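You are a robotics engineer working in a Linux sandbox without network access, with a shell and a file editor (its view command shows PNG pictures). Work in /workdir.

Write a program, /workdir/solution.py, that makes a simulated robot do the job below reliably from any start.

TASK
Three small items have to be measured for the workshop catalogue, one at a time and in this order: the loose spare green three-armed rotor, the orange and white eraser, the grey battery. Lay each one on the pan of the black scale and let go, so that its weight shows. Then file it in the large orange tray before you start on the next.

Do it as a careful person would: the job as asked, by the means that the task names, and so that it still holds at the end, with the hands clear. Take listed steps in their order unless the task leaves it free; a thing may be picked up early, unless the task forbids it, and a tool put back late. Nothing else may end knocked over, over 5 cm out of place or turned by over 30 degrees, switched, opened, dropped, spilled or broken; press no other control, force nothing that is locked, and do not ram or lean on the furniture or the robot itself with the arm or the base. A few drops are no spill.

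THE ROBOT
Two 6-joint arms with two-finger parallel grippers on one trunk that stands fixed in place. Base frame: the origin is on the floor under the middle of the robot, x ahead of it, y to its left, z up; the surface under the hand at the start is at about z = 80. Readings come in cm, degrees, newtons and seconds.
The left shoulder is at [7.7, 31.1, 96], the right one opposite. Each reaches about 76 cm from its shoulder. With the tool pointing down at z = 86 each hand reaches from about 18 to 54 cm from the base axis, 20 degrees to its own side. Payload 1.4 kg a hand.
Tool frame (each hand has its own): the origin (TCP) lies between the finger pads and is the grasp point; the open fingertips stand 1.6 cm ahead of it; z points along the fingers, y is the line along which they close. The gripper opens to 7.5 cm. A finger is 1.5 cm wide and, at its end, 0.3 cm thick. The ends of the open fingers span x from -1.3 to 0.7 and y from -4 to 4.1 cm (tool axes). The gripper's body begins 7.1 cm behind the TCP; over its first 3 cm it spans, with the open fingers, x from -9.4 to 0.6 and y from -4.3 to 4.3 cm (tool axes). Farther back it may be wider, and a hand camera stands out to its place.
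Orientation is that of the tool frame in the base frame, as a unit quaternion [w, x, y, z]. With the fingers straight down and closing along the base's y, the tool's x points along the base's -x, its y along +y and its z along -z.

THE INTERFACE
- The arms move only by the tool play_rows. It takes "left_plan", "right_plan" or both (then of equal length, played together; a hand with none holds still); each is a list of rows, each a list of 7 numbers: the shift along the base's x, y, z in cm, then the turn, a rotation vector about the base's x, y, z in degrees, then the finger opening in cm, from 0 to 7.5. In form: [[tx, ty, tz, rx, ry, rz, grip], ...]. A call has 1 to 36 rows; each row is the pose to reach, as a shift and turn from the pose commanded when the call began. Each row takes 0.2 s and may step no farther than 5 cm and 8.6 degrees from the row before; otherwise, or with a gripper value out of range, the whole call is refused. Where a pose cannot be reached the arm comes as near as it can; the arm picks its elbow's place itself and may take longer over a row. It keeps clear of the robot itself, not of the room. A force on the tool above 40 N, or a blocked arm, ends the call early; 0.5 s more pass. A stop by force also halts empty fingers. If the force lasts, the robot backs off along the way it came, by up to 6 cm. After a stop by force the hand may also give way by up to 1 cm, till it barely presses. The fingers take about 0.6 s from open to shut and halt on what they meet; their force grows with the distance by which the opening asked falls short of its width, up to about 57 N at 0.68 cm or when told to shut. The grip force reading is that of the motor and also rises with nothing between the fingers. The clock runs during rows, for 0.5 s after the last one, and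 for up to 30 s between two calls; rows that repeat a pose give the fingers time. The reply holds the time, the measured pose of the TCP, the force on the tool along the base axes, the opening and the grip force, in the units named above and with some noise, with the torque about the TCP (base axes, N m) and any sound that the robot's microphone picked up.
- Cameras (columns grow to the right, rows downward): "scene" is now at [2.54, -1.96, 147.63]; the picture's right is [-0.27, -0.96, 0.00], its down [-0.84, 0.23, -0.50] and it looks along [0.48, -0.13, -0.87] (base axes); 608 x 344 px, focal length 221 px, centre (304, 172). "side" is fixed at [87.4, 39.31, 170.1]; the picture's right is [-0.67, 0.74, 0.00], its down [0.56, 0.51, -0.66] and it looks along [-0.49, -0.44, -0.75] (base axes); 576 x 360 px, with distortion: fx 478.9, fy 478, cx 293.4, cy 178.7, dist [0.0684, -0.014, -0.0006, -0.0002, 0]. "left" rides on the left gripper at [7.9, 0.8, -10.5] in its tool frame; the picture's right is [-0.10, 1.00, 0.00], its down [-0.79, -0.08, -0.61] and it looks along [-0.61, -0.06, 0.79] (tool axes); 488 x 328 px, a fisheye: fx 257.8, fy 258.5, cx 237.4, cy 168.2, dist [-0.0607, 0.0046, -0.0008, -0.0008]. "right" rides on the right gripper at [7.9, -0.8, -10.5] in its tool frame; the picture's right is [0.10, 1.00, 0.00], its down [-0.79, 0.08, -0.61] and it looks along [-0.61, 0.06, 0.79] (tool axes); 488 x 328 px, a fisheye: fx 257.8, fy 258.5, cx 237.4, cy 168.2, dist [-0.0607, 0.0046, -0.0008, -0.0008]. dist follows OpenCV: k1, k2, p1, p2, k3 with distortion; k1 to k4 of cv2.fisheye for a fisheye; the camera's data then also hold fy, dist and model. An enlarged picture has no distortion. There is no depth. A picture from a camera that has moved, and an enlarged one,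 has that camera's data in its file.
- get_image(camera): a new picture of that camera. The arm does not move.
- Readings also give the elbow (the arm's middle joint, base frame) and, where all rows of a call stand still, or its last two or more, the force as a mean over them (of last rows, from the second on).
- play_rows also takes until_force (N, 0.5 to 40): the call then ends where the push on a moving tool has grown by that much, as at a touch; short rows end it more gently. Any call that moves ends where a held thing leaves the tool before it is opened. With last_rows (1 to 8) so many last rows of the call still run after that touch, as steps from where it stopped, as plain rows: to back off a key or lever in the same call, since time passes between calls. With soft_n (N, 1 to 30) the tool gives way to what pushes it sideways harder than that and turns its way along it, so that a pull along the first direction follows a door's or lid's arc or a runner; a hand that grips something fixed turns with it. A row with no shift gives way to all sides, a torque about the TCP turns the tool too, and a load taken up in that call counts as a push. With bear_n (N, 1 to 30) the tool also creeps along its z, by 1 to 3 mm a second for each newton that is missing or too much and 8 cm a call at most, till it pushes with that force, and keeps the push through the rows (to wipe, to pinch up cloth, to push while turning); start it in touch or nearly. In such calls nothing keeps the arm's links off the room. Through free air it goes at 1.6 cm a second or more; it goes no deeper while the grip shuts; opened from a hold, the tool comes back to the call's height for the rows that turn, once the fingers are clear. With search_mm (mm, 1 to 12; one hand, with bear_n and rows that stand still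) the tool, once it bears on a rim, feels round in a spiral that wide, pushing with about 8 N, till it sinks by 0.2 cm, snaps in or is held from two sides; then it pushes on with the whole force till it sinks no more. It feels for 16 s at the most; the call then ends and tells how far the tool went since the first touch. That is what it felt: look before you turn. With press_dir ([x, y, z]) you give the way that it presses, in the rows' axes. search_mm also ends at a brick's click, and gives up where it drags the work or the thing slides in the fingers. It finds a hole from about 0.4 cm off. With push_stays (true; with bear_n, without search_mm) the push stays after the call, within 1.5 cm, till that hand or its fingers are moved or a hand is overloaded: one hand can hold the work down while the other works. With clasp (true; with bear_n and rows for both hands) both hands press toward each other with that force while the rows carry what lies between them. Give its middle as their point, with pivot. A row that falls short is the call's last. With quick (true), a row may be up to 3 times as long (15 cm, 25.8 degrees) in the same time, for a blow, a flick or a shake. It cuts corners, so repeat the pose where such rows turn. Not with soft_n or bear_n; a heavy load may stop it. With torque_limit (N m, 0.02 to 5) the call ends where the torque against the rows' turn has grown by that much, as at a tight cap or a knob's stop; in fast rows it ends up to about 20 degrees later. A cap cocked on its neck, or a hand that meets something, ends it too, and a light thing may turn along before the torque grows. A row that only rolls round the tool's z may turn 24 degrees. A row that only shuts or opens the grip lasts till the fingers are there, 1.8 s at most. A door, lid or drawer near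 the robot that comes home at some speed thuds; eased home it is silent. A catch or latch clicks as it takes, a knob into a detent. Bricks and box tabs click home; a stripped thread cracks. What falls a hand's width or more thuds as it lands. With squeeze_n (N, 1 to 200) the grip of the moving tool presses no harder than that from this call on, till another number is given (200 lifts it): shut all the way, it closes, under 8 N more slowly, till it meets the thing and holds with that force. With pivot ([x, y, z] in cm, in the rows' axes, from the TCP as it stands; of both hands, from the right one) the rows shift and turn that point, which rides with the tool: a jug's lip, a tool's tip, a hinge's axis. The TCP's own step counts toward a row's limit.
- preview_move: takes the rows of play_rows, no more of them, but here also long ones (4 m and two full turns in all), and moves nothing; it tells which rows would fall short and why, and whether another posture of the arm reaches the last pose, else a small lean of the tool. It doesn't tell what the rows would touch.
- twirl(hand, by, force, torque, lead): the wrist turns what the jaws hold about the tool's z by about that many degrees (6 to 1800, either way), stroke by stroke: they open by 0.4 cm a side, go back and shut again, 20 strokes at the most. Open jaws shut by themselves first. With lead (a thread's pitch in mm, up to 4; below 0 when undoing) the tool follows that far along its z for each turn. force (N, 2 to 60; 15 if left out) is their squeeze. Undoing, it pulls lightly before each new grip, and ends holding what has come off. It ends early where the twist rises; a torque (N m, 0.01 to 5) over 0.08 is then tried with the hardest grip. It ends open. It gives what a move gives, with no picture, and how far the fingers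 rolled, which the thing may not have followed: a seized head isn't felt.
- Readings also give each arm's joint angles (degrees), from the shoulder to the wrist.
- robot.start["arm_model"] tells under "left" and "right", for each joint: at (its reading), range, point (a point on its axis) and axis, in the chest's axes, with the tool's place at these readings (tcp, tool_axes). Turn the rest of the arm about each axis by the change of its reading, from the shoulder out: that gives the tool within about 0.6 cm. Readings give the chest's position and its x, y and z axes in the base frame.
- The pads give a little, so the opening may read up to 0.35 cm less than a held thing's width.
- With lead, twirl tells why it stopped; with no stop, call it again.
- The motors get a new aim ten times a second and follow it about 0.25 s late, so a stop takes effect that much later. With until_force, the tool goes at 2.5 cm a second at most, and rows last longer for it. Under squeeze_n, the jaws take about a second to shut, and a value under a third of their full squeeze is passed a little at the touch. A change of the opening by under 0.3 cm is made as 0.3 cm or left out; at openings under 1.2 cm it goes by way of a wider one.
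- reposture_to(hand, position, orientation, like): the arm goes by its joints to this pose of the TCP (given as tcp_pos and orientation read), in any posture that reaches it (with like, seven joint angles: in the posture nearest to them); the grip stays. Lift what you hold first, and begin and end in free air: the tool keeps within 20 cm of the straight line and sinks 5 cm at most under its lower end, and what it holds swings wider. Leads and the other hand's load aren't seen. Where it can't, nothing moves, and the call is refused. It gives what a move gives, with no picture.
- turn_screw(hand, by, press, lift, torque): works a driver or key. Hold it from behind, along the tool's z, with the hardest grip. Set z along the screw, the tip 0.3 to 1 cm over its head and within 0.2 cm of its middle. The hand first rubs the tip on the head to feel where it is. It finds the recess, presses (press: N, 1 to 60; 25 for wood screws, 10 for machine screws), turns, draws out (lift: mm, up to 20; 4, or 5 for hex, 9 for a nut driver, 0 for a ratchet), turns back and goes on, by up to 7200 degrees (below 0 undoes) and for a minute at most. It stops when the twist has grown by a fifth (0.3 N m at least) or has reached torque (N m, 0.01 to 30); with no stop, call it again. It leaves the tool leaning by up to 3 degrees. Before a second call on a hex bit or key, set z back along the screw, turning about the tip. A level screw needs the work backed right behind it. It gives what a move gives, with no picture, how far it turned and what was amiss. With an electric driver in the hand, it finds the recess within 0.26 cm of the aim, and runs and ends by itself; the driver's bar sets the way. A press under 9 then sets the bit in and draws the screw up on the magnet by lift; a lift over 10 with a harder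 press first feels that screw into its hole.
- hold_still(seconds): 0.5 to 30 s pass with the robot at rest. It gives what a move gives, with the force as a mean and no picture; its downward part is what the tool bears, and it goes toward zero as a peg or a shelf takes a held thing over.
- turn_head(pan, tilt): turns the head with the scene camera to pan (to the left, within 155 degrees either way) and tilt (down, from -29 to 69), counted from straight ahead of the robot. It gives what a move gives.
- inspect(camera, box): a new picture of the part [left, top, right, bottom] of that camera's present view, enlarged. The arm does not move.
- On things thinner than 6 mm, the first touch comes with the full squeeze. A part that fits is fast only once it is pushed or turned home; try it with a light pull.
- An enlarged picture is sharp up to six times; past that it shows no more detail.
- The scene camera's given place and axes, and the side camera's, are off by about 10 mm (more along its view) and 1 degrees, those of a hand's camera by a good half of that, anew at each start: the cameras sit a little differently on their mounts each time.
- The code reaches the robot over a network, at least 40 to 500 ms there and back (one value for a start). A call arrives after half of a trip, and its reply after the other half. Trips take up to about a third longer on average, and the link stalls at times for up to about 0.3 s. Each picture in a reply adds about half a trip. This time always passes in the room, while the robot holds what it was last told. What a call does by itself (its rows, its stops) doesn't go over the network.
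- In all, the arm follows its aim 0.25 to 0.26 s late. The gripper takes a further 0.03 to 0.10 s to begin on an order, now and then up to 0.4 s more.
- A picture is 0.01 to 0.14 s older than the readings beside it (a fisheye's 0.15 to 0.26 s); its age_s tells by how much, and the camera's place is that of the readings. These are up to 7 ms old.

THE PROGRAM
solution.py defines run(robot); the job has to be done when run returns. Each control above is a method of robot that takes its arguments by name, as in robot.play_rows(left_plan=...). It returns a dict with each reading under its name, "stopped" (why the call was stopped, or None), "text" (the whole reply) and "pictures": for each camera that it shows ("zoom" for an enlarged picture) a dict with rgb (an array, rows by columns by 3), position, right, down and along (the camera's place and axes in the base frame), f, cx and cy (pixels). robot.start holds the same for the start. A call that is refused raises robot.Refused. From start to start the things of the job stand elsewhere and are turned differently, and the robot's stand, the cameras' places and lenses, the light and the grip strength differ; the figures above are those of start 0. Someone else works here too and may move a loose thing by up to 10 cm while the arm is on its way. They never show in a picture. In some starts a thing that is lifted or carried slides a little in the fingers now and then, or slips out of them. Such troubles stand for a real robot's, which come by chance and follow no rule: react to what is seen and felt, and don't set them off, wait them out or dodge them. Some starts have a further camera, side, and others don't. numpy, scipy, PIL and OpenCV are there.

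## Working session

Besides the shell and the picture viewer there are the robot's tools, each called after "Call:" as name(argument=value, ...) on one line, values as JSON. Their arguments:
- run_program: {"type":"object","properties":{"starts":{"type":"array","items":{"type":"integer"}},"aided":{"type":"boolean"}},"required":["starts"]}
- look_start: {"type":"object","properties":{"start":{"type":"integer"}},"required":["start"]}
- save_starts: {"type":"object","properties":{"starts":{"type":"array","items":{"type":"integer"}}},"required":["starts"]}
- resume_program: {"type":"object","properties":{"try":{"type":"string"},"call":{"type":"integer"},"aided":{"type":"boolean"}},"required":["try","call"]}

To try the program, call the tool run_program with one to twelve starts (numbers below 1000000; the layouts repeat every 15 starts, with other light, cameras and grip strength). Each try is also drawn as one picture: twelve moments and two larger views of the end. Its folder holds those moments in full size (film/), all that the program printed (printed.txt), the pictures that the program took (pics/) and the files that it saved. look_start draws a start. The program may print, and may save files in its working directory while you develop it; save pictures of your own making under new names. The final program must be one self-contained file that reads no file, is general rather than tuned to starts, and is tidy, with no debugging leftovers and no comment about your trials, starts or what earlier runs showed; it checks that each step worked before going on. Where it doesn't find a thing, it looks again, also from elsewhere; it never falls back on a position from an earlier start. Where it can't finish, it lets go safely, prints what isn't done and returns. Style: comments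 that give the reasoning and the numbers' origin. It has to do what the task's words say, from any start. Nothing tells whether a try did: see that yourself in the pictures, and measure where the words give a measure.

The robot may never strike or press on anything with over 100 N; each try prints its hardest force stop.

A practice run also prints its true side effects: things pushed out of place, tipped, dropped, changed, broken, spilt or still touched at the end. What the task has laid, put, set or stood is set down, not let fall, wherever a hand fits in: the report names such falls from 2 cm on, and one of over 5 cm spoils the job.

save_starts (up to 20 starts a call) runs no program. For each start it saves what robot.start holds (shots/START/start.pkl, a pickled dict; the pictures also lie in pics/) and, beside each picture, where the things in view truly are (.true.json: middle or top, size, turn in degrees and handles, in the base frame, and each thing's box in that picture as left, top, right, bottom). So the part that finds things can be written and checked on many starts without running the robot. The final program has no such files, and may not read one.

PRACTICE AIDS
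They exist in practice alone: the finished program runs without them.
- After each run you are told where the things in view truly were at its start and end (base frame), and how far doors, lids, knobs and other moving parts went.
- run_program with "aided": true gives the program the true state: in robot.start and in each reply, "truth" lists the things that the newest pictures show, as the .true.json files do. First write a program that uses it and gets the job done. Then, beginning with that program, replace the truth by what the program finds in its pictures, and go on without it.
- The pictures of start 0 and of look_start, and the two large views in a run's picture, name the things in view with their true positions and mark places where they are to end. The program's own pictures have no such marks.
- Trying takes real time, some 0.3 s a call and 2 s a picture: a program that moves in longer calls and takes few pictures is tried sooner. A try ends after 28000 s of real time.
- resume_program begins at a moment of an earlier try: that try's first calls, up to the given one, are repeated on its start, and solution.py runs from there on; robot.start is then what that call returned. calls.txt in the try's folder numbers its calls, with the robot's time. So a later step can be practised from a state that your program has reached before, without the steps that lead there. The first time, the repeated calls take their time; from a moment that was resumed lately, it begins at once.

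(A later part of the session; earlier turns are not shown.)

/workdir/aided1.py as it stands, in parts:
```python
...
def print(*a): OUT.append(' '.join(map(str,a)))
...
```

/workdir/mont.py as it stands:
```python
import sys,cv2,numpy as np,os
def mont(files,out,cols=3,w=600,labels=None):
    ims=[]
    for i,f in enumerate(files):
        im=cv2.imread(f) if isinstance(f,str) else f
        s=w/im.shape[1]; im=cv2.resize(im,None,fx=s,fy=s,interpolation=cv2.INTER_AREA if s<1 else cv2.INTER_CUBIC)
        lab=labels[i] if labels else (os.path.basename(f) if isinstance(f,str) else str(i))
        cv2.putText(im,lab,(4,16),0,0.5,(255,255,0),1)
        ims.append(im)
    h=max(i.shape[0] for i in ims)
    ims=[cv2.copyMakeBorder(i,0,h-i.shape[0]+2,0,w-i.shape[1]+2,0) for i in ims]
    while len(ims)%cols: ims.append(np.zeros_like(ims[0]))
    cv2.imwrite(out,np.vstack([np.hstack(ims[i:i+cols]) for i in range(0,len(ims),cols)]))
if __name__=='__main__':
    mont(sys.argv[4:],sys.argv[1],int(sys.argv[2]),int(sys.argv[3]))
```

Call:
run_program(starts=[1,2,3,4,5,6,8,9,11,14], aided=true)

```text
start 1: the program ran to its end; ended at 252 s after 225 calls; force stops 0; side effects: none; picture: runs/006_start1/film.png
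truly, at the start (base frame, cm): spare printed rotor without magnets middle [50.5, 24.5, 80.5], turned -8.0 degrees; bench scale pan top [47.3, -6.0, 81.8], turned -90.0 degrees; orange block tray top [50.0, -28.5, 80.2], turned 159.0 degrees; eraser middle [53.3, 12.5, 80.6], turned 143.0 degrees; grey battery middle [35.9, 14.3, 80.5], turned 79.0 degrees; bench scale tare button middle [36.9, -11.5, 81.9], slid to -0.0 (shut 0.0, open 0.2); bench scale middle [45.5, -6.0, 80.9], turned -90.0 degrees; orange block tray middle [50.0, -28.5, 80.8], turned 159.0 degrees; pencil middle [57.8, 49.5, 80.4], turned -85.0 degrees; yellow release key middle [68.6, -6.1, 83.8], slid to -0.0 (shut 0.0, open 0.5); blue ball middle [64.3, 4.5, 81.1], turned -90.0 degrees; green ball middle [63.8, 7.0, 81.1], turned -90.0 degrees; medium rail middle [70.0, -16.0, 81.8], turned -90.0 degrees; start tile middle [70.0, -7.0, 82.5], turned -90.0 degrees; green lever middle [70.0, -25.0, 85.8], turned to -0.0 degrees (shut 0.0, open 360.0); wooden ball dish middle [65.5, 6.0, 81.1], turned -90.0 degrees
truly, at the end (base frame, cm): spare printed rotor without magnets middle [45.9, -26.1, 80.7], turned -63.0 degrees; bench scale pan top [47.3, -6.0, 81.8], turned -90.0 degrees; orange block tray top [49.8, -28.4, 80.2], turned 159.0 degrees; eraser middle [51.6, -29.6, 80.8], turned -114.0 degrees; grey battery middle [55.0, -30.5, 80.7], turned -114.0 degrees; pencil middle [57.8, 49.5, 80.4], turned -85.0 degrees; orange block tray middle [49.8, -28.4, 80.8], turned 159.0 degrees; bench scale tare button middle [36.9, -11.5, 81.9], slid to -0.0 (shut 0.0, open 0.2)
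truly, parts that move: bench scale tare button slides from 0 (shut) to 2 (open) mm: -0 at the start, -0 to -0 on the way, -0 at the end; yellow release key slides from 0 (shut) to 5 (open) mm: -0 at the start, -0 to -0 on the way, -0 at the end; green lever turns from 0 (shut) to 360 (open) degrees: -0 at the start, -0 to -0 on the way, -0 at the end; test key slides from 0 (shut) to 3 (open) mm: -0 at the start, -0 to -0 on the way, -0 at the end

start 2: the program ran to its end; ended at 252 s after 210 calls; force stops 0; side effects: none; picture: runs/006_start2/film.png
truly, at the start (base frame, cm): spare printed rotor without magnets middle [41.9, 16.7, 80.5], turned -21.0 degrees; bench scale pan top [37.3, -10.7, 81.8], turned -90.0 degrees; orange block tray top [36.4, -45.3, 80.2], turned -64.0 degrees; eraser middle [32.2, 6.3, 80.6], turned -81.0 degrees; grey battery middle [24.7, 13.8, 80.5], turned 83.0 degrees; bench scale tare button middle [26.9, -16.2, 81.9], slid to -0.0 (shut 0.0, open 0.2); bench scale middle [35.5, -10.7, 80.9], turned -90.0 degrees; orange battery middle [52.7, 16.6, 80.7], turned -86.0 degrees; yellow battery tray middle [54.5, 14.3, 80.5], turned -84.0 degrees; orange battery middle [55.8, 16.6, 80.7], turned -98.0 degrees; wooden ball dish middle [55.5, 1.3, 81.1], turned -90.0 degrees; yellow release key middle [58.6, -11.1, 83.8], slid to -0.0 (shut 0.0, open 0.5); start tile middle [60.0, -12.0, 82.5], turned -90.0 degrees; riser block middle [60.0, -12.0, 80.6], turned -150.0 degrees; medium rail middle [60.0, -21.0, 81.8], turned -90.0 degrees; green lever middle [60.0, -30.0, 85.8], turned to -0.0 degrees (shut 0.0, open 360.0)
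truly, at the end (base frame, cm): spare printed rotor without magnets middle [34.8, -40.6, 80.7], turned -141.0 degrees; bench scale pan top [37.3, -10.7, 81.8], turned -90.0 degrees; orange block tray top [36.4, -45.3, 80.2], turned -64.0 degrees; eraser middle [37.5, -46.6, 80.8], turned -154.0 degrees; grey battery middle [38.7, -50.3, 80.7], turned -153.0 degrees; orange block tray middle [36.4, -45.3, 80.8], turned -64.0 degrees; pencil middle [47.8, 44.5, 80.4], turned -85.0 degrees; catch tile middle [60.0, -54.0, 88.6], turned -90.0 degrees; riser block middle [60.0, -54.0, 87.6], turned -30.0 degrees; riser block middle [60.0, -54.0, 86.6], turned -90.0 degrees; riser block middle [60.0, -54.0, 85.6], turned -90.0 degrees; long rail middle [60.0, -42.0, 89.1], turned -90.0 degrees; riser block middle [60.0, -54.0, 84.6], turned -90.0 degrees; riser block middle [60.0, -54.0, 83.6], turned -30.0 degrees; riser block middle [60.0, -54.0, 82.6], turned -30.0 degrees; riser block middle [60.0, -54.0, 81.6], turned 90.0 degrees
truly, parts that move: bench scale tare button slides from 0 (shut) to 2 (open) mm: -0 at the start, -0 to -0 on the way, -0 at the end; yellow release key slides from 0 (shut) to 5 (open) mm: -0 at the start, -0 to -0 on the way, -0 at the end; green lever turns from 0 (shut) to 360 (open) degrees: -0 at the start, -0 to -0 on the way, -0 at the end; test key slides from 0 (shut) to 3 (open) mm: -0 at the start, -0 to -0 on the way, -0 at the end

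start 3: the program ran to its end; ended at 290 s after 252 calls; force stops 0; side effects: none; picture: runs/006_start3/film.png
truly, at the start (base frame, cm): spare printed rotor without magnets middle [38.5, 23.1, 80.5], turned -26.0 degrees; bench scale pan top [39.0, 5.0, 81.8], turned -90.0 degrees; orange block tray top [41.1, -29.0, 80.2], turned -105.0 degrees; eraser middle [31.2, 22.0, 80.6], turned -90.0 degrees; grey battery middle [29.4, 33.0, 80.5], turned -110.0 degrees; bench scale tare button middle [28.6, -0.5, 81.9], slid to -0.0 (shut 0.0, open 0.2); bench scale middle [37.2, 5.0, 80.9], turned -90.0 degrees; orange battery middle [54.4, 32.3, 80.7], turned -86.0 degrees; green ball middle [55.5, 18.0, 81.1], turned -90.0 degrees; yellow battery tray middle [56.2, 30.0, 80.5], turned -84.0 degrees; blue ball middle [56.0, 15.5, 81.1], turned -90.0 degrees; orange battery middle [57.5, 32.3, 80.7], turned -98.0 degrees; wooden ball dish middle [57.2, 17.0, 81.1], turned -90.0 degrees; orange block tray middle [41.1, -29.0, 80.8], turned -105.0 degrees; battery tester middle [68.2, 26.7, 80.8], turned -82.0 degrees; pencil middle [52.8, 54.5, 80.4], turned -85.0 degrees
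truly, at the end (base frame, cm): spare printed rotor without magnets middle [40.2, -32.6, 80.7], turned -62.0 degrees; bench scale pan top [39.0, 5.0, 81.8], turned -90.0 degrees; orange block tray top [41.1, -29.2, 80.2], turned -105.0 degrees; eraser middle [42.0, -27.3, 80.8], turned -17.0 degrees; grey battery middle [42.9, -23.3, 80.7], turned 164.0 degrees; pencil middle [52.8, 54.5, 80.4], turned -85.0 degrees; orange block tray middle [41.1, -29.2, 80.8], turned -105.0 degrees; orange battery middle [54.4, 32.3, 80.7], turned -86.0 degrees; red release key middle [63.1, -57.1, 83.3], slid to -0.0 (shut 0.0, open 0.5); orange battery middle [57.5, 32.3, 80.7], turned -98.0 degrees; catch tile middle [65.0, -44.0, 88.6], turned -90.0 degrees; riser block middle [65.0, -44.0, 87.6], turned -30.0 degrees; yellow battery tray middle [56.2, 30.0, 80.5], turned -84.0 degrees; riser block middle [65.0, -44.0, 86.6], turned -90.0 degrees; riser block middle [65.0, -44.0, 85.6], turned -90.0 degrees; riser block middle [65.0, -44.0, 84.6], turned -90.0 degrees
truly, parts that move: bench scale tare button slides from 0 (shut) to 2 (open) mm: -0 at the start, -0 to -0 on the way, -0 at the end; red release key slides from 0 (shut) to 5 (open) mm: -0 at the start, -0 to -0 on the way, -0 at the end; test key slides from 0 (shut) to 3 (open) mm: -0 at the start, -0 to -0 on the way, -0 at the end; yellow release key slides from 0 (shut) to 5 (open) mm: -0 at the start, -0 to -0 on the way, -0 at the end; green lever turns from 0 (shut) to 360 (open) degrees: -0 at the start, -0 to -0 on the way, -0 at the end

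start 4: the program ran to its end; ended at 299 s after 238 calls; force stops 0; side effects: none; picture: runs/006_start4/film.png
truly, at the start (base frame, cm): spare printed rotor without magnets middle [44.4, 24.1, 80.5], turned 6.0 degrees; bench scale pan top [42.3, 4.0, 81.8], turned -90.0 degrees; orange block tray top [46.5, -27.4, 80.2], turned 32.0 degrees; eraser middle [33.5, 28.0, 80.6], turned -102.0 degrees; grey battery middle [30.9, 36.3, 80.5], turned 34.0 degrees; bench scale tare button middle [31.9, -1.5, 81.9], slid to -0.0 (shut 0.0, open 0.2); bench scale middle [40.5, 4.0, 80.9], turned -90.0 degrees; orange battery middle [57.7, 31.3, 80.7], turned -86.0 degrees; orange block tray middle [46.5, -27.4, 80.8], turned 32.0 degrees; green ball middle [58.8, 17.0, 81.1], turned -90.0 degrees; yellow battery tray middle [59.5, 29.0, 80.5], turned -84.0 degrees; blue ball middle [59.3, 14.5, 81.1], turned -90.0 degrees; wooden ball dish middle [60.5, 16.0, 81.1], turned -90.0 degrees; orange battery middle [60.8, 31.3, 80.7], turned -98.0 degrees; silver ball middle [61.4, 17.4, 81.1], turned -90.0 degrees; red ball middle [61.9, 14.7, 81.1], turned -90.0 degrees
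truly, at the end (base frame, cm): spare printed rotor without magnets middle [43.5, -28.9, 80.7], turned -119.0 degrees; bench scale pan top [42.3, 4.0, 81.8], turned -90.0 degrees; orange block tray top [46.5, -27.4, 80.2], turned 32.0 degrees; eraser middle [48.5, -27.1, 80.8], turned -58.0 degrees; grey battery middle [51.1, -24.1, 80.7], turned -58.0 degrees; pencil middle [52.8, 49.5, 80.4], turned -85.0 degrees; orange block tray middle [46.5, -27.4, 80.8], turned 32.0 degrees; catch tile middle [65.0, -49.0, 88.6], turned -90.0 degrees; riser block middle [65.0, -49.0, 87.6], turned -30.0 degrees; riser block middle [65.0, -49.0, 86.6], turned -90.0 degrees; riser block middle [65.0, -49.0, 85.6], turned -90.0 degrees; riser block middle [65.0, -49.0, 84.6], turned -90.0 degrees; orange battery middle [57.7, 31.3, 80.7], turned -86.0 degrees; red release key middle [63.1, -62.1, 83.3], slid to -0.0 (shut 0.0, open 0.5); riser block middle [65.0, -49.0, 83.6], turned -30.0 degrees; riser block middle [65.0, -49.0, 82.6], turned -30.0 degrees
truly, parts that move: bench scale tare button slides from 0 (shut) to 2 (open) mm: -0 at the start, -0 to -0 on the way, -0 at the end; yellow release key slides from 0 (shut) to 5 (open) mm: -0 at the start, -0 to -0 on the way, -0 at the end; red release key slides from 0 (shut) to 5 (open) mm: -0 at the start, -0 to -0 on the way, -0 at the end; green lever turns from 0 (shut) to 360 (open) degrees: -0 at the start, -0 to -0 on the way, -0 at the end

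start 5: the program ran to its end; ended at 244 s after 228 calls; force stops 0; side effects: none; picture: runs/006_start5/film.png
truly, at the start (base frame, cm): spare printed rotor without magnets middle [49.1, 17.6, 80.5], turned 120.0 degrees; bench scale pan top [48.1, 0.0, 81.8], turned -90.0 degrees; orange block tray top [44.8, -27.0, 80.2], turned -56.0 degrees; eraser middle [39.2, 12.9, 80.6], turned 124.0 degrees; grey battery middle [40.8, 29.3, 80.5], turned 126.0 degrees; bench scale tare button middle [37.7, -5.5, 81.9], slid to -0.0 (shut 0.0, open 0.2); bench scale middle [46.3, 0.0, 80.9], turned -90.0 degrees; orange block tray middle [44.8, -27.0, 80.8], turned -56.0 degrees; orange battery middle [63.5, 27.3, 80.7], turned -86.0 degrees; yellow battery tray middle [65.3, 25.0, 80.5], turned -84.0 degrees; pencil middle [52.8, 49.5, 80.4], turned -85.0 degrees; orange battery middle [66.6, 27.3, 80.7], turned -98.0 degrees; wooden ball dish middle [66.3, 12.0, 81.1], turned -90.0 degrees; yellow release key middle [63.6, -6.1, 83.8], slid to -0.0 (shut 0.0, open 0.5); start tile middle [65.0, -7.0, 82.5], turned -90.0 degrees; riser block middle [65.0, -7.0, 80.6], turned -150.0 degrees
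truly, at the end (base frame, cm): spare printed rotor without magnets middle [43.3, -23.4, 80.7], turned 16.0 degrees; bench scale pan top [48.1, 0.0, 81.8], turned -90.0 degrees; orange block tray top [44.8, -27.0, 80.2], turned -56.0 degrees; eraser middle [45.7, -29.0, 80.8], turned -148.0 degrees; grey battery middle [48.4, -31.9, 80.7], turned -148.0 degrees; pencil middle [52.8, 49.5, 80.4], turned -85.0 degrees; orange block tray middle [44.8, -27.0, 80.8], turned -56.0 degrees; catch tile middle [65.0, -49.0, 88.6], turned -90.0 degrees; riser block middle [65.0, -49.0, 87.6], turned -30.0 degrees; riser block middle [65.0, -49.0, 86.6], turned -90.0 degrees; riser block middle [65.0, -49.0, 85.6], turned -90.0 degrees; riser block middle [65.0, -49.0, 84.6], turned -90.0 degrees; riser block middle [65.0, -49.0, 83.6], turned -30.0 degrees; riser block middle [65.0, -49.0, 82.6], turned -30.0 degrees; riser block middle [65.0, -49.0, 81.6], turned 90.0 degrees; long rail middle [65.0, -37.0, 89.1], turned -90.0 degrees
truly, parts that move: bench scale tare button slides from 0 (shut) to 2 (open) mm: -0 at the start, -0 to -0 on the way, -0 at the end; yellow release key slides from 0 (shut) to 5 (open) mm: -0 at the start, -0 to -0 on the way, -0 at the end; green lever turns from 0 (shut) to 360 (open) degrees: -0 at the start, -0 to -0 on the way, -0 at the end; red release key slides from 0 (shut) to 5 (open) mm: -0 at the start, -0 to -0 on the way, -0 at the end

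start 6: the program ran to its end; ended at 275 s after 248 calls; force stops 0; side effects: none; picture: runs/006_start6/film.png
truly, at the start (base frame, cm): spare printed rotor without magnets middle [41.9, 17.3, 80.5], turned -100.0 degrees; bench scale pan top [37.3, -6.2, 81.8], turned -90.0 degrees; orange block tray top [38.4, -37.0, 80.2], turned -18.0 degrees; eraser middle [26.2, 18.4, 80.6], turned -92.0 degrees; grey battery middle [34.0, 24.5, 80.5], turned 133.0 degrees; bench scale tare button middle [26.9, -11.7, 81.9], slid to -0.0 (shut 0.0, open 0.2); bench scale middle [35.5, -6.2, 80.9], turned -90.0 degrees; orange battery middle [52.7, 21.1, 80.7], turned -86.0 degrees; green ball middle [53.8, 6.8, 81.1], turned -90.0 degrees; yellow battery tray middle [54.5, 18.8, 80.5], turned -84.0 degrees; blue ball middle [54.3, 4.3, 81.1], turned -90.0 degrees; wooden ball dish middle [55.5, 5.8, 81.1], turned -90.0 degrees; orange battery middle [55.8, 21.1, 80.7], turned -98.0 degrees; silver ball middle [56.4, 7.2, 81.1], turned -90.0 degrees; red ball middle [56.9, 4.5, 81.1], turned -90.0 degrees; yellow release key middle [58.6, -6.1, 83.8], slid to -0.0 (shut 0.0, open 0.5)
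truly, at the end (base frame, cm): spare printed rotor without magnets middle [34.0, -34.8, 80.7], turned -137.0 degrees; bench scale pan top [37.3, -6.2, 81.8], turned -90.0 degrees; orange block tray top [37.8, -36.8, 80.2], turned -18.0 degrees; eraser middle [40.1, -37.1, 80.8], turned 76.0 degrees; grey battery middle [43.7, -38.3, 80.7], turned -104.0 degrees; orange block tray middle [37.8, -36.8, 80.8], turned -18.0 degrees; pencil middle [47.8, 49.5, 80.4], turned -85.0 degrees; catch tile middle [60.0, -49.0, 88.6], turned -90.0 degrees; riser block middle [60.0, -49.0, 87.6], turned -30.0 degrees; riser block middle [60.0, -49.0, 86.6], turned -90.0 degrees; riser block middle [60.0, -49.0, 85.6], turned -90.0 degrees; riser block middle [60.0, -49.0, 84.6], turned -90.0 degrees; red release key middle [58.1, -62.1, 83.3], slid to -0.0 (shut 0.0, open 0.5); riser block middle [60.0, -49.0, 83.6], turned -30.0 degrees; riser block middle [60.0, -49.0, 82.6], turned -30.0 degrees; riser block middle [60.0, -49.0, 81.6], turned 90.0 degrees
truly, parts that move: bench scale tare button slides from 0 (shut) to 2 (open) mm: -0 at the start, -0 to -0 on the way, -0 at the end; yellow release key slides from 0 (shut) to 5 (open) mm: -0 at the start, -0 to -0 on the way, -0 at the end; red release key slides from 0 (shut) to 5 (open) mm: -0 at the start, -0 to -0 on the way, -0 at the end; test key slides from 0 (shut) to 3 (open) mm: -0 at the start, -0 to -0 on the way, -0 at the end; tester bay contact spring slides from 0 (shut) to 2 (open) mm: -0 at the start, -0 to -0 on the way, -0 at the end; green lever turns from 0 (shut) to 360 (open) degrees: -0 at the start, -0 to -0 on the way, -0 at the end

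start 8: the program ran to its end; ended at 254 s after 223 calls; force stops 0; side effects: none; picture: runs/006_start8/film.png
truly, at the start (base frame, cm): spare printed rotor without magnets middle [37.4, 30.7, 80.5], turned -42.0 degrees; bench scale pan top [39.8, 0.0, 81.8], turned -90.0 degrees; orange block tray top [44.7, -33.5, 80.2], turned -137.0 degrees; eraser middle [39.1, 11.9, 80.6], turned 160.0 degrees; grey battery middle [48.9, 19.3, 80.5], turned -105.0 degrees; bench scale tare button middle [29.4, -5.5, 81.9], slid to -0.0 (shut 0.0, open 0.2); bench scale middle [38.0, 0.0, 80.9], turned -90.0 degrees; orange battery middle [55.2, 27.3, 80.7], turned -86.0 degrees; yellow battery tray middle [57.0, 25.0, 80.5], turned -84.0 degrees; green ball middle [56.3, 13.0, 81.1], turned -90.0 degrees; orange battery middle [58.3, 27.3, 80.7], turned -98.0 degrees; blue ball middle [56.8, 10.5, 81.1], turned -90.0 degrees; wooden ball dish middle [58.0, 12.0, 81.1], turned -90.0 degrees; silver ball middle [58.9, 13.4, 81.1], turned -90.0 degrees; red ball middle [59.4, 10.7, 81.1], turned -90.0 degrees; orange block tray middle [44.7, -33.5, 80.8], turned -137.0 degrees
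truly, at the end (base frame, cm): spare printed rotor without magnets middle [41.8, -36.0, 80.7], turned -140.0 degrees; bench scale pan top [39.8, 0.0, 81.8], turned -90.0 degrees; orange block tray top [44.7, -33.6, 80.2], turned -137.0 degrees; eraser middle [46.0, -32.2, 80.8], turned 132.0 degrees; grey battery middle [49.0, -29.3, 80.7], turned 132.0 degrees; orange block tray middle [44.7, -33.6, 80.8], turned -137.0 degrees; pencil middle [52.8, 49.5, 80.4], turned -85.0 degrees; catch tile middle [65.0, -49.0, 88.6], turned -90.0 degrees; riser block middle [65.0, -49.0, 87.6], turned -30.0 degrees; riser block middle [65.0, -49.0, 86.6], turned -90.0 degrees; riser block middle [65.0, -49.0, 85.6], turned -90.0 degrees; red release key middle [63.1, -62.1, 83.3], slid to -0.0 (shut 0.0, open 0.5); orange battery middle [55.2, 27.3, 80.7], turned -86.0 degrees; riser block middle [65.0, -49.0, 84.6], turned -90.0 degrees; riser block middle [65.0, -49.0, 83.6], turned -30.0 degrees; riser block middle [65.0, -49.0, 82.6], turned -30.0 degrees
truly, parts that move: bench scale tare button slides from 0 (shut) to 2 (open) mm: -0 at the start, -0 to -0 on the way, -0 at the end; yellow release key slides from 0 (shut) to 5 (open) mm: -0 at the start, -0 to -0 on the way, -0 at the end; red release key slides from 0 (shut) to 5 (open) mm: -0 at the start, -0 to -0 on the way, -0 at the end; test key slides from 0 (shut) to 3 (open) mm: -0 at the start, -0 to -0 on the way, -0 at the end; tester bay contact spring slides from 0 (shut) to 2 (open) mm: -0 at the start, -0 to -0 on the way, -0 at the end; green lever turns from 0 (shut) to 360 (open) degrees: -0 at the start, -0 to -0 on the way, -0 at the end

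start 9: the program ran to its end; ended at 325 s after 259 calls; force stops 0; side effects: none; picture: runs/006_start9/film.png
truly, at the start (base frame, cm): spare printed rotor without magnets middle [46.4, 23.9, 80.5], turned 131.0 degrees; bench scale pan top [42.3, 3.3, 81.8], turned -90.0 degrees; orange block tray top [46.5, -29.7, 80.2], turned 120.0 degrees; eraser middle [31.9, 22.1, 80.6], turned 140.0 degrees; grey battery middle [36.0, 31.7, 80.5], turned 152.0 degrees; bench scale tare button middle [31.9, -2.2, 81.9], slid to -0.0 (shut 0.0, open 0.2); bench scale middle [40.5, 3.3, 80.9], turned -90.0 degrees; orange battery middle [57.7, 30.6, 80.7], turned -86.0 degrees; orange block tray middle [46.5, -29.7, 80.8], turned 120.0 degrees; yellow battery tray middle [59.5, 28.3, 80.5], turned -84.0 degrees; green ball middle [58.8, 16.3, 81.1], turned -90.0 degrees; orange battery middle [60.8, 30.6, 80.7], turned -98.0 degrees; blue ball middle [59.3, 13.8, 81.1], turned -90.0 degrees; wooden ball dish middle [60.5, 15.3, 81.1], turned -90.0 degrees; silver ball middle [61.4, 16.7, 81.1], turned -90.0 degrees; pencil middle [52.8, 49.5, 80.4], turned -85.0 degrees
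truly, at the end (base frame, cm): spare printed rotor without magnets middle [42.3, 2.2, 82.3], turned 98.0 degrees; bench scale pan top [42.3, 3.3, 81.8], turned -90.0 degrees; orange block tray top [46.5, -29.7, 80.2], turned 120.0 degrees; eraser middle [47.3, -31.8, 80.8], turned -149.0 degrees; grey battery middle [49.5, -33.9, 80.7], turned -150.0 degrees; pencil middle [52.8, 49.5, 80.4], turned -85.0 degrees; orange block tray middle [46.5, -29.7, 80.8], turned 120.0 degrees; catch tile middle [65.0, -49.0, 88.6], turned -90.0 degrees; riser block middle [65.0, -49.0, 87.6], turned -30.0 degrees; riser block middle [65.0, -49.0, 86.6], turned -90.0 degrees; riser block middle [65.0, -49.0, 85.6], turned -90.0 degrees; riser block middle [65.0, -49.0, 84.6], turned -90.0 degrees; red release key middle [63.1, -62.1, 83.3], slid to -0.0 (shut 0.0, open 0.5); riser block middle [65.0, -49.0, 83.6], turned -30.0 degrees; riser block middle [65.0, -49.0, 82.6], turned -30.0 degrees; orange battery middle [57.7, 30.6, 80.7], turned -86.0 degrees
truly, parts that move: bench scale tare button slides from 0 (shut) to 2 (open) mm: -0 at the start, -0 to -0 on the way, -0 at the end; yellow release key slides from 0 (shut) to 5 (open) mm: -0 at the start, -0 to -0 on the way, -0 at the end; red release key slides from 0 (shut) to 5 (open) mm: -0 at the start, -0 to -0 on the way, -0 at the end; test key slides from 0 (shut) to 3 (open) mm: -0 at the start, -0 to -0 on the way, -0 at the end; green lever turns from 0 (shut) to 360 (open) degrees: -0 at the start, -0 to -0 on the way, -0 at the end

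start 11: the program ran to its end; ended at 265 s after 219 calls; force stops 0; side effects: none; picture: runs/006_start11/film.png
truly, at the start (base frame, cm): spare printed rotor without magnets middle [36.8, 26.6, 80.5], turned 85.0 degrees; bench scale pan top [40.5, 0.0, 81.8], turned -90.0 degrees; orange block tray top [36.0, -23.4, 80.2], turned 140.0 degrees; eraser middle [35.4, 13.8, 80.6], turned 166.0 degrees; grey battery middle [46.3, 26.5, 80.5], turned 9.0 degrees; bench scale tare button middle [30.1, -5.5, 81.9], slid to -0.0 (shut 0.0, open 0.2); bench scale middle [38.7, 0.0, 80.9], turned -90.0 degrees; orange block tray middle [36.0, -23.4, 80.8], turned 140.0 degrees; orange battery middle [55.9, 27.3, 80.7], turned -86.0 degrees; yellow release key middle [58.6, -6.1, 83.8], slid to -0.0 (shut 0.0, open 0.5); yellow battery tray middle [57.7, 25.0, 80.5], turned -84.0 degrees; green ball middle [57.0, 13.0, 81.1], turned -90.0 degrees; orange battery middle [59.0, 27.3, 80.7], turned -98.0 degrees; start tile middle [60.0, -7.0, 82.5], turned -90.0 degrees; riser block middle [60.0, -7.0, 80.6], turned -150.0 degrees; blue ball middle [57.5, 10.5, 81.1], turned -90.0 degrees
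truly, at the end (base frame, cm): spare printed rotor without magnets middle [32.0, -20.2, 80.7], turned 21.0 degrees; bench scale pan top [40.5, 0.0, 81.8], turned -90.0 degrees; orange block tray top [36.0, -23.4, 80.2], turned 140.0 degrees; eraser middle [37.2, -25.5, 80.8], turned -128.0 degrees; grey battery middle [40.8, -27.7, 80.7], turned 51.0 degrees; pencil middle [47.8, 49.5, 80.4], turned -85.0 degrees; orange block tray middle [36.0, -23.4, 80.8], turned 140.0 degrees; catch tile middle [60.0, -49.0, 88.6], turned -90.0 degrees; riser block middle [60.0, -49.0, 87.6], turned -30.0 degrees; riser block middle [60.0, -49.0, 86.6], turned -90.0 degrees; riser block middle [60.0, -49.0, 85.6], turned -90.0 degrees; riser block middle [60.0, -49.0, 84.6], turned -90.0 degrees; riser block middle [60.0, -49.0, 83.6], turned -30.0 degrees; red release key middle [58.1, -62.1, 83.3], slid to -0.0 (shut 0.0, open 0.5); riser block middle [60.0, -49.0, 82.6], turned -30.0 degrees; riser block middle [60.0, -49.0, 81.6], turned 90.0 degrees
truly, parts that move: bench scale tare button slides from 0 (shut) to 2 (open) mm: -0 at the start, -0 to -0 on the way, -0 at the end; yellow release key slides from 0 (shut) to 5 (open) mm: -0 at the start, -0 to -0 on the way, -0 at the end; red release key slides from 0 (shut) to 5 (open) mm: -0 at the start, -0 to -0 on the way, -0 at the end; test key slides from 0 (shut) to 3 (open) mm: -0 at the start, -0 to -0 on the way, -0 at the end; green lever turns from 0 (shut) to 360 (open) degrees: -0 at the start, -0 to -0 on the way, -0 at the end

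start 14: the program crashed; ended at 0 s after 1 calls; force stops 0; side effects: none; picture: runs/006_start14/film.png
truly, at the start (base frame, cm): spare printed rotor without magnets middle [45.5, 18.4, 80.5], turned -158.0 degrees; bench scale pan top [47.3, 0.7, 81.8], turned -90.0 degrees; orange block tray top [48.5, -17.6, 80.2], turned -172.0 degrees; eraser middle [37.8, 16.6, 80.6], turned -83.0 degrees; grey battery middle [35.2, 26.9, 80.5], turned 109.0 degrees; bench scale tare button middle [36.9, -4.8, 81.9], slid to -0.0 (shut 0.0, open 0.2); bench scale middle [45.5, 0.7, 80.9], turned -90.0 degrees; orange block tray middle [48.5, -17.6, 80.8], turned -172.0 degrees; orange battery middle [62.6, 28.0, 80.7], turned -86.0 degrees; yellow battery tray middle [64.5, 25.7, 80.5], turned -84.0 degrees; green ball middle [63.8, 13.7, 81.1], turned -90.0 degrees; orange battery middle [65.8, 28.0, 80.7], turned -98.0 degrees; blue ball middle [64.3, 11.2, 81.1], turned -90.0 degrees; wooden ball dish middle [65.5, 12.7, 81.1], turned -90.0 degrees; silver ball middle [66.4, 14.1, 81.1], turned -90.0 degrees; red ball middle [66.9, 11.4, 81.1], turned -90.0 degrees
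truly, at the end (base frame, cm): spare printed rotor without magnets middle [45.5, 18.4, 80.5], turned -158.0 degrees; bench scale pan top [47.3, 0.7, 81.8], turned -90.0 degrees; orange block tray top [48.5, -17.6, 80.2], turned -172.0 degrees; eraser middle [37.8, 16.6, 80.6], turned -83.0 degrees; grey battery middle [35.2, 26.9, 80.5], turned 109.0 degrees; bench scale tare button middle [36.9, -4.8, 81.9], slid to -0.0 (shut 0.0, open 0.2); bench scale middle [45.5, 0.7, 80.9], turned -90.0 degrees; orange block tray middle [48.5, -17.6, 80.8], turned -172.0 degrees; orange battery middle [62.6, 28.0, 80.7], turned -86.0 degrees; yellow battery tray middle [64.5, 25.7, 80.5], turned -84.0 degrees; green ball middle [63.8, 13.7, 81.1], turned -90.0 degrees; orange battery middle [65.8, 28.0, 80.7], turned -98.0 degrees; blue ball middle [64.3, 11.2, 81.1], turned -90.0 degrees; wooden ball dish middle [65.5, 12.7, 81.1], turned -90.0 degrees; silver ball middle [66.4, 14.1, 81.1], turned -90.0 degrees; red ball middle [66.9, 11.4, 81.1], turned -90.0 degrees
truly, parts that move: bench scale tare button slides from 0 (shut) to 2 (open) mm: -0 at the start, -0 to -0 on the way, -0 at the end
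Traceback (most recent call last):
  File "solution.py", line 181, in run
    try: j.run()
         ~~~~~^^
  File "solution.py", line 159, in run
    for a in s.arms: a.park()
                     ~~~~~~^^
  File "solution.py", line 92, in park
    s.go([26,52*s.out,BENCH+16],20*s.out,15,4)
    ~~~~^^^^^^^^^^^^^^^^^^^^^^^^^^^^^^^^^^^^^^
  File "solution.py", line 68, in go
    r=s.play(rows)
  File "solution.py", line 55, in play
    r=s.job.robot.play_rows(**{s.side+'_plan':[[*map(float,x),float(s.opening)] for x in rows]},**kw)
Refused: 7.51 is not a number from 0 to 7.5
```

```bash
cd /workdir; cat > ana.py <<'E'
import pickle,sys,numpy as np
N={'spare printed rotor without magnets':'rotor','eraser':'eraser','grey battery':'battery'}
for d in sys.argv[1:]:
    T=pickle.load(open(d+'/trace.pkl','rb')); print('==',d)
    prev=None
    for row,side,op,r in T:
        cur={N[t['name']]:(np.array(t['centre']),t['yaw'],t['tilt']) for t in r['truth'] if t['name'] in N}
        cur.update({t['name'][-4:]:(np.array(t['top']),t['yaw'],0) for t in r['truth'] if 'top' in t})
        tcp=np.array(r[side+'_tcp_pos'])
        if r['stopped']: print('  ',r['time'],side,'STOP',r['stopped'][:150],'tcp',tcp,'w',r[side+'_gripper_width'],[l for l in r['text'].split('\n') if 'sound' in l or 'hear' in l])
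        if prev:
            for k in cur:
                dd=cur[k][0]-prev[k][0]
                held=op==0 and np.linalg.norm(cur[k][0]-tcp)<4.5 and r[side+'_gripper_width']>0.3
                if np.linalg.norm(dd)>0.65 and not held: print('  ',r['time'],side,k,prev[k],'->',cur[k],'tcp',tcp)
        prev=cur
E
python3 ana.py runs/006_start{1,2,3,4,5,6,8,9,11} | sed 's/array//g'; grep -h -E "landed|set " runs/006_start*/out.txt | awk '{print $1}' | sort | uniq -c
```

```text
== runs/006_start1
== runs/006_start2
== runs/006_start3
== runs/006_start4
   140.7 right eraser (([42.7,  4.4, 82.4]), 138.0, 0) -> (([36. ,  6.4, 82.4]), 138.0, 0) tcp [41.53  3.91 87.51]
   141.8 right eraser (([36. ,  6.4, 82.4]), 138.0, 0) -> (([33.7,  7.1, 82.4]), 138.0, 0) tcp [42.6   4.97 86.92]
== runs/006_start5
   178.9 left battery (([48.4,  1. , 83.4]), -175.0, 45) -> (([48.5,  0.9, 82.3]), -175.0, 45) tcp [47.54  0.09 85.11]
   199.5 right battery (([48.5,  0.9, 82.3]), -175.0, 45) -> (([48.6,  0.1, 82.3]), -179.0, 135) tcp [48.18  0.93 85.26]
== runs/006_start6
   11.8 left rotor (([41.9, 17.3, 80.5]), -100.0, 0) -> (([44.1, 16. , 80.5]), -101.0, 0) tcp [43.24 16.37 86.19]
   12.9 left rotor (([44.1, 16. , 80.5]), -101.0, 0) -> (([46.9, 14.3, 80.5]), -107.0, 0) tcp [45.09 14.94 88.42]
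== runs/006_start8
   11.2 left rotor (([37.4, 30.7, 80.5]), -42.0, 0) -> (([41.4, 31.3, 80.5]), -42.0, 0) tcp [39.56 31.36 86.31]
   12.7 left rotor (([41.4, 31.3, 80.5]), -42.0, 0) -> (([44.8, 31.7, 80.5]), -45.0, 0) tcp [42.44 31.46 88.33]
== runs/006_start9
   319.0 right battery (([ 49.8, -34.5,  81.3]), -149.0, 55) -> (([ 49.5, -33.9,  80.7]), -150.0, 21) tcp [ 49.03 -35.16  82.7 ]
== runs/006_start11
   170.9 right rotor (([ 32.9, -21. ,  80.7]), 21.0, 0) -> (([ 32. , -20.2,  80.7]), 21.0, 0) tcp [ 37.07 -25.13  82.25]
     60 landed
     53 set
```

```bash
cd /workdir; python3 - <<'E'
import re,glob
for d in sorted(glob.glob('runs/006_start*')):
    try: L=open(d+'/out.txt').read()
    except: continue
    f=lambda p:' '.join(re.findall(p,L))
    print(d[9:],'land z',f(r'landed \[\s*\S+\s+\S+\s+(\S+?)\s*\]'),'| set z',f(r'set \[\s*\S+\s+\S+\s+(\S+?)\s*\]'),'| lift',f(r'lifted tip z 8(\S+)'))
    print('      yaw',f(r'carried.*yaw err (\S+)'),'| tilt',f(r'tilt \[(\d+)'),'| w',f(r'width (\S+)'),'| lean',f(r'plan \(np.float64\(\S+\), (\d+)'))
E
```

```text
start1 land z -0.1 0.23 0.01 0.24 0.13 0.22 | set z 0.32 0.18 0.28 0.18 0.54 0.24 | lift 3.27 3.30 2.99 3.33 3.97 3.32
      yaw -3.4 -3.5 -3.5 -2.6 -3.5 -3.0 | tilt 1 1 1 1 28 45 | w 0.7 0.7 2.12 2.12 0.92 0.92 | lean 20 15 25 15 25 15
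start11 land z 0.2 0.55 0.29 0.58 0.19 0.56 | set z 0.55 0.48 0.47 0.57 0.5 0.41 | lift 4.09 3.38 4.16 4.07 3.61 3.67
      yaw 0.6 1.1 0.7 1.5 1.2 1.1 | tilt 1 1 1 5 1 141 | w 0.7 0.7 2.13 2.14 0.91 0.91 | lean 15 15 15 15 15 15
start14 land z  | set z  | lift 
      yaw  | tilt  | w  | lean 
start2 land z 0.37 0.31 0.46 0.23 0.54 0.37 | set z 0.79 0.36 0.92 0.79 0.96 0.46 | lift 4.06 4.05 4.10 3.67 4.78 4.13
      yaw -3.6 1.7 -3.7 1.4 -3.7 0.9 | tilt 1 2 2 2 64 70 | w 0.7 0.71 2.14 2.14 0.92 0.92 | lean 15 15 15 15 20 15
start3 land z 0.13 1.15 0.13 0.2 0.24 0.1 0.16 | set z 0.28 -0.04 0.36 0.14 0.3 0.07 | lift 3.99 4.58 3.40 4.50 3.75 4.22 3.20
      yaw -0.1 20.3 -1.7 -0.6 -1.6 0.1 -1.6 | tilt 1 0 2 1 1 23 24 | w 0.69 0.0 0.71 2.12 2.14 0.92 0.92 | lean 15 15 15 15 15 15 15
start4 land z 0.31 0.74 0.28 1.37 0.7 0.3 0.78 | set z 0.43 0.43 0.5 0.51 0.4 0.38 | lift 4.07 3.91 4.41 6.31 3.91 4.50 5.16
      yaw -1.5 0.5 -1.6 16.0 1.0 -1.3 0.5 | tilt 0 0 2 0 2 1 91 | w 0.71 0.7 2.14 0.0 2.14 0.91 0.92 | lean 15 15 15 15 15 15 15
start5 land z 0.45 1.24 0.52 1.46 0.37 1.11 0.97 | set z 0.57 0.84 0.88 0.96 1.69 0.75 | lift 3.81 4.61 4.19 5.69 4.07 5.59 4.93
      yaw 4.7 -3.6 4.9 -1.6 4.2 -32.8 -1.9 | tilt 4 2 0 4 44 135 85 | w 0.7 0.69 2.15 2.1 0.93 0.0 0.92 | lean 15 15 15 30 15 20 20
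start6 land z 1.37 0.51 0.32 0.48 0.28 0.41 0.33 | set z 0.99 0.2 1.05 0.14 0.93 0.19 | lift 4.48 3.67 4.01 4.62 3.82 4.51 3.84
      yaw -6.6 -0.4 3.6 0.2 4.0 -0.6 4.2 | tilt 0 1 1 2 0 4 0 | w 0.0 0.7 0.72 2.14 2.14 0.91 0.91 | lean 15 15 15 15 15 15 15
start8 land z 0.24 0.33 0.35 0.32 0.27 0.34 | set z 0.73 0.14 0.53 0.12 0.52 0.06 | lift 3.77 3.70 3.86 3.68 3.46 3.73
      yaw 1.5 -1.2 1.4 -0.6 1.1 -1.1 | tilt 1 1 1 1 25 19 | w 0.7 0.72 2.13 2.13 0.92 0.91 | lean 15 15 15 15 15 15
start9 land z 0.18 2.2 1.86 2.06 0.15 2.01 0.11 1.87 | set z 0.29 1.25 0.62 1.21 1.01 | lift 3.87 5.73 5.53 6.35 4.12 6.78 4.15 5.75
      yaw 1.2 21.0 20.9 21.2 1.2 1.4 1.2 1.2 | tilt 1 0 0 0 0 3 1 54 | w 0.7 0.0 0.0 0.0 2.14 2.14 0.92 0.94 | lean 15 15 15 15 15 15 15 15
```

```bash
cd /workdir; grep -A4 "right plan" runs/006_start9/out.txt | cut -c1-150 | head -30; grep -n "" runs/006_start9/moves.txt | sed -n 24,42p | cut -c1-130; python3 - <<'E'
import pickle,cv2
from mont import mont
sel=[]
for s,tags in [(9,['hover rotor right','down rotor right','down eraser right','down battery right']),(5,['down rotor right','down eraser right','down battery right']),(3,['down rotor right'])]:
    D=pickle.load(open(f'runs/006_start{s}/data.pkl','rb'))
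    for t in tags: sel.append((f'{s} {t}',[d for d in D if d['tag']==t][0]))
mont([d['pic']['rgb'][:,:,::-1].copy() for t,d in sel],'v/a.png',4,400,[t for t,d in sel])
E
```

```text
rotor right plan (np.float64(1.7883435769487304), 15, 381.0, 2.0, 120, array([ 46.35      , -25.97609076]), 360)
  landed [-0.1  -0.06  2.2 ] item moved [0.1 0.1 0. ]
  width 0.0 item-tip [-1.85 -0.58 -1.44] yaw err -0.0
  lifted tip z 85.73 item [42.2  2.7 82.3] 0.0
  carried True 0.0 item-tip [-4.05 28.34 -2.01] tilt [0] yaw err 21.0
--
rotor right plan (np.float64(1.7891392766789824), 15, 381.0, 2.0, 120, array([ 46.35      , -25.97609076]), 360)
  landed [-0.14 -0.17  1.86] item moved [0. 0. 0.]
  width 0.0 item-tip [-1.79 -0.45 -1.06] yaw err 0.1
  lifted tip z 85.53 item [42.2  2.7 82.3] 0.0
  carried True 0.0 item-tip [-4.22 28.32 -2.08] tilt [0] yaw err 20.9
--
rotor right plan (np.float64(1.7891392766789824), 15, 381.0, 2.0, 120, array([ 46.35      , -25.97609076]), 360)
  landed [0.04 0.07 2.06] item moved [0.1 0.  0. ]
  width 0.0 item-tip [-1.82 -0.78 -1.46] yaw err -0.5
  lifted tip z 86.35 item [42.3  2.7 82.3] 0.0
  carried True 0.0 item-tip [-3.85 28.59 -0.92] tilt [0] yaw err 21.2
--
eraser right plan (np.float64(3.348842088904797), 15, 321.0, 0, 180, array([ 47.5       , -31.43205081]), 390.0)
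  landed [-0.03  0.04  2.01] item moved [0.1 0.  0. ]
  width 2.14 item-tip [-0.24 -0.41 -0.24] yaw err 1.0
  lifted tip z 86.78 item [42.3  3.  86.6] 2.14
  carried True 2.14 item-tip [-0.77 -0.32  0.1 ] tilt [3] yaw err 1.4
--
battery right plan (np.float64(2.357925579973828), 15, 2.0, 0, 180, array([ 49.5       , -34.89615242]), 390.0)
  landed [-0.06  0.01  1.87] item moved [0. 0. 0.]
  width 0.94 item-tip [ 0.73 -0.85 -0.24] yaw err 0.3
  lifted tip z 85.75 item [43.2  3.  85.5] 0.94
  carried True 0.94 item-tip [0.24 0.35 0.13] tilt [54] yaw err 1.2
24:  42.5 relieve F[-3.3, 1.8, 0.1] goal [40.8  4.6 81.8] err [ 0.27 -0.2   0.29]
25:  46.6 go goal [40.6  4.8 88. ] err [-0.06 -0.07 -0.08]
26:  50.1 go goal [26. 52. 96.] err [-0.23 -0.14  0.7 ]
27:  54.8 go goal [44.   3.3 88.8] err [ 0.6  -0.04  0.37]
28:  55.9 go goal [44.   3.3 86.3] err [-0.2  -0.26 -1.03]
29:  57.4 desc goal [44.   3.3 83.8] err [0.16 0.28 1.01]
30:  58.5 desc goal [44.   3.3 83.8] err [-0.09  0.03 -0.25]
31:  59.9 land 0.06 F[6.3, 6.3, 4.0] el 56.0 goal [44.   3.3 81.8] err [-0.08 -0.01  1.69]
32:  61.0 land 0.03 F[4.7, 3.6, 5.0] el 56.7 goal [44.   3.3 81.8] err [-0.05 -0.04  1.66]
33:  62.1 land 0.04 F[1.6, 0.8, 5.2] el 57.0 goal [44.   3.3 81.8] err [-0.05 -0.02  1.62]
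34:  63.3 land 0.03 F[5.4, 4.0, 7.2] el 57.1 goal [44.   3.3 81.8] err [-0.04 -0.02  1.59]
35:  64.4 land 0.04 F[2.1, 2.1, 7.7] el 57.8 goal [44.   3.3 81.8] err [-0.07  0.08  1.55]
36:  65.6 land 0.04 F[5.3, 3.3, 10.1] el 58.0 goal [44.   3.3 81.8] err [-0.02  0.05  1.51]
37:  66.9 relieve F[-5.7, -5.9, -0.4] goal [44.   3.3 81.8] err [-0.1  -0.06  2.2 ]
38:  74.8 go goal [ 46.4 -26.   84.2] err [-0.1   0.34  0.11]
39:  78.1 go goal [ 46.2 -25.7  88. ] err [-0.16 -0.16 -0.29]
40:  80.9 go goal [ 26. -52.  96.] err [0.36 0.08 0.72]
41:  85.4 go goal [44.1  3.4 88.8] err [ 0.02 -0.19  0.65]
42:  86.5 go goal [44.1  3.4 86.3] err [0.01 0.11 0.05]
```

View /workdir/v/a.png

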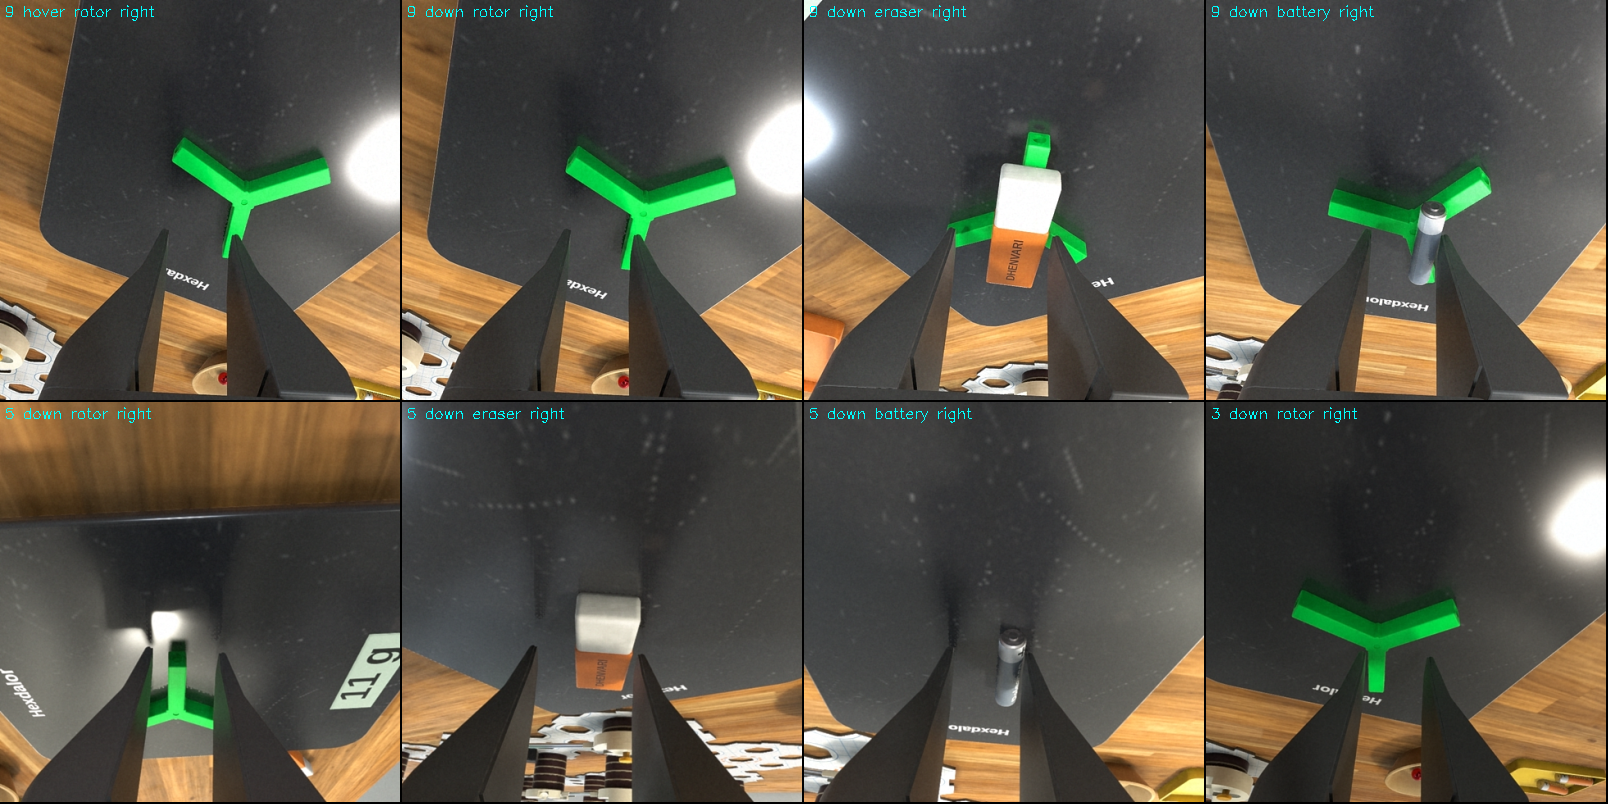

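```bash
cd /workdir; python3 - <<'E'
import pickle,cv2,glob,numpy as np
np.set_printoptions(precision=2,suppress=True,linewidth=220)
def wood(im):
    p=im.reshape(-1,3).astype(float); r,g,b=p.T
    m=((r-b)/(r+b+10)>.2)&((r-g)/(r+g+10)<.24)&(r>g)&(r>60)
    return np.median(p[m],0).astype(int) if m.sum()>500 else None
for d in sorted(glob.glob('runs/00[56]_start*/data.pkl')):
    D=pickle.load(open(d,'rb'))
    if not D: continue
    o=[]
    for t in ['scene','tile','on pan rotor','hover rotor left','hover battery left','down battery left','hover eraser right']:
        x=[e for e in D if e['tag']==t]
        if x: o.append(str(wood(x[0]['pic']['rgb'])))
    print(d[9:16],' '.join(o))
from mont import mont
sel=[]
for s in (1,2,3,4,5,6,8,11):
    D=pickle.load(open(f'runs/006_start{s}/data.pkl','rb'))
    for t in ('hover battery left','hover battery right'):
        sel.append((f'{s} {t}',[d for d in D if d['tag']==t][0]['pic']['rgb'][40:340,94:394,::-1].copy()))
    sel.append((f'{s}',[d for d in D if d['tag']=='in tray battery'][0]['pic']['rgb'][22:322,154:454,::-1].copy()))
mont([d for t,d in sel],'v/a.png',6,270,[t for t,d in sel])
E
```

```text
start0/ [206 149  88] [224 161  94] [205 147  83] [209 155  89] [196 145  84] [165 120  68] [176 126  74]
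start7/ [197 137  79] [214 147  83] [199 136  74] [182 128  70]
start1/ [169 121  69] [177 125  68] [168 118  64] [178 123  65] [165 114  64] [157 107  60] [148 103  56]
start11 [165 121  72] [179 133  78] [171 124  70] [166 119  67] [158 111  61] [161 112  61] [159 111  66]
start2/ [186 130  73] [204 142  78] [186 129  69] [199 140  76] [189 134  74] [202 141  78] [191 137  81]
start3/ [148  97  51] [160 104  53] [153  99  49] [166 117  64] [174 125  72] [145 101  56] [134  93  51]
start4/ [165 114  64] [181 126  70] [172 118  63] [173 120  68] [171 118  68] [134  91  53] [154 104  57]
start5/ [158 117  68] [179 133  76] [162 118  65] [175 124  67] [180 127  70] [160 112  61] [146 103  59]
start6/ [194 139  80] [217 157  89] [200 143  79] [189 134  73] [177 124  68] [179 125  69] [161 115  68]
start8/ [170 119  69] [203 145  86] [184 129  73] [191 136  79] [154 110  63] [150 104  58] [158 115  67]
start9/ [200 146  85] [221 161  95] [213 154  88] [230 174 106] [208 154  92] [208 153  90] [179 130  77]
```

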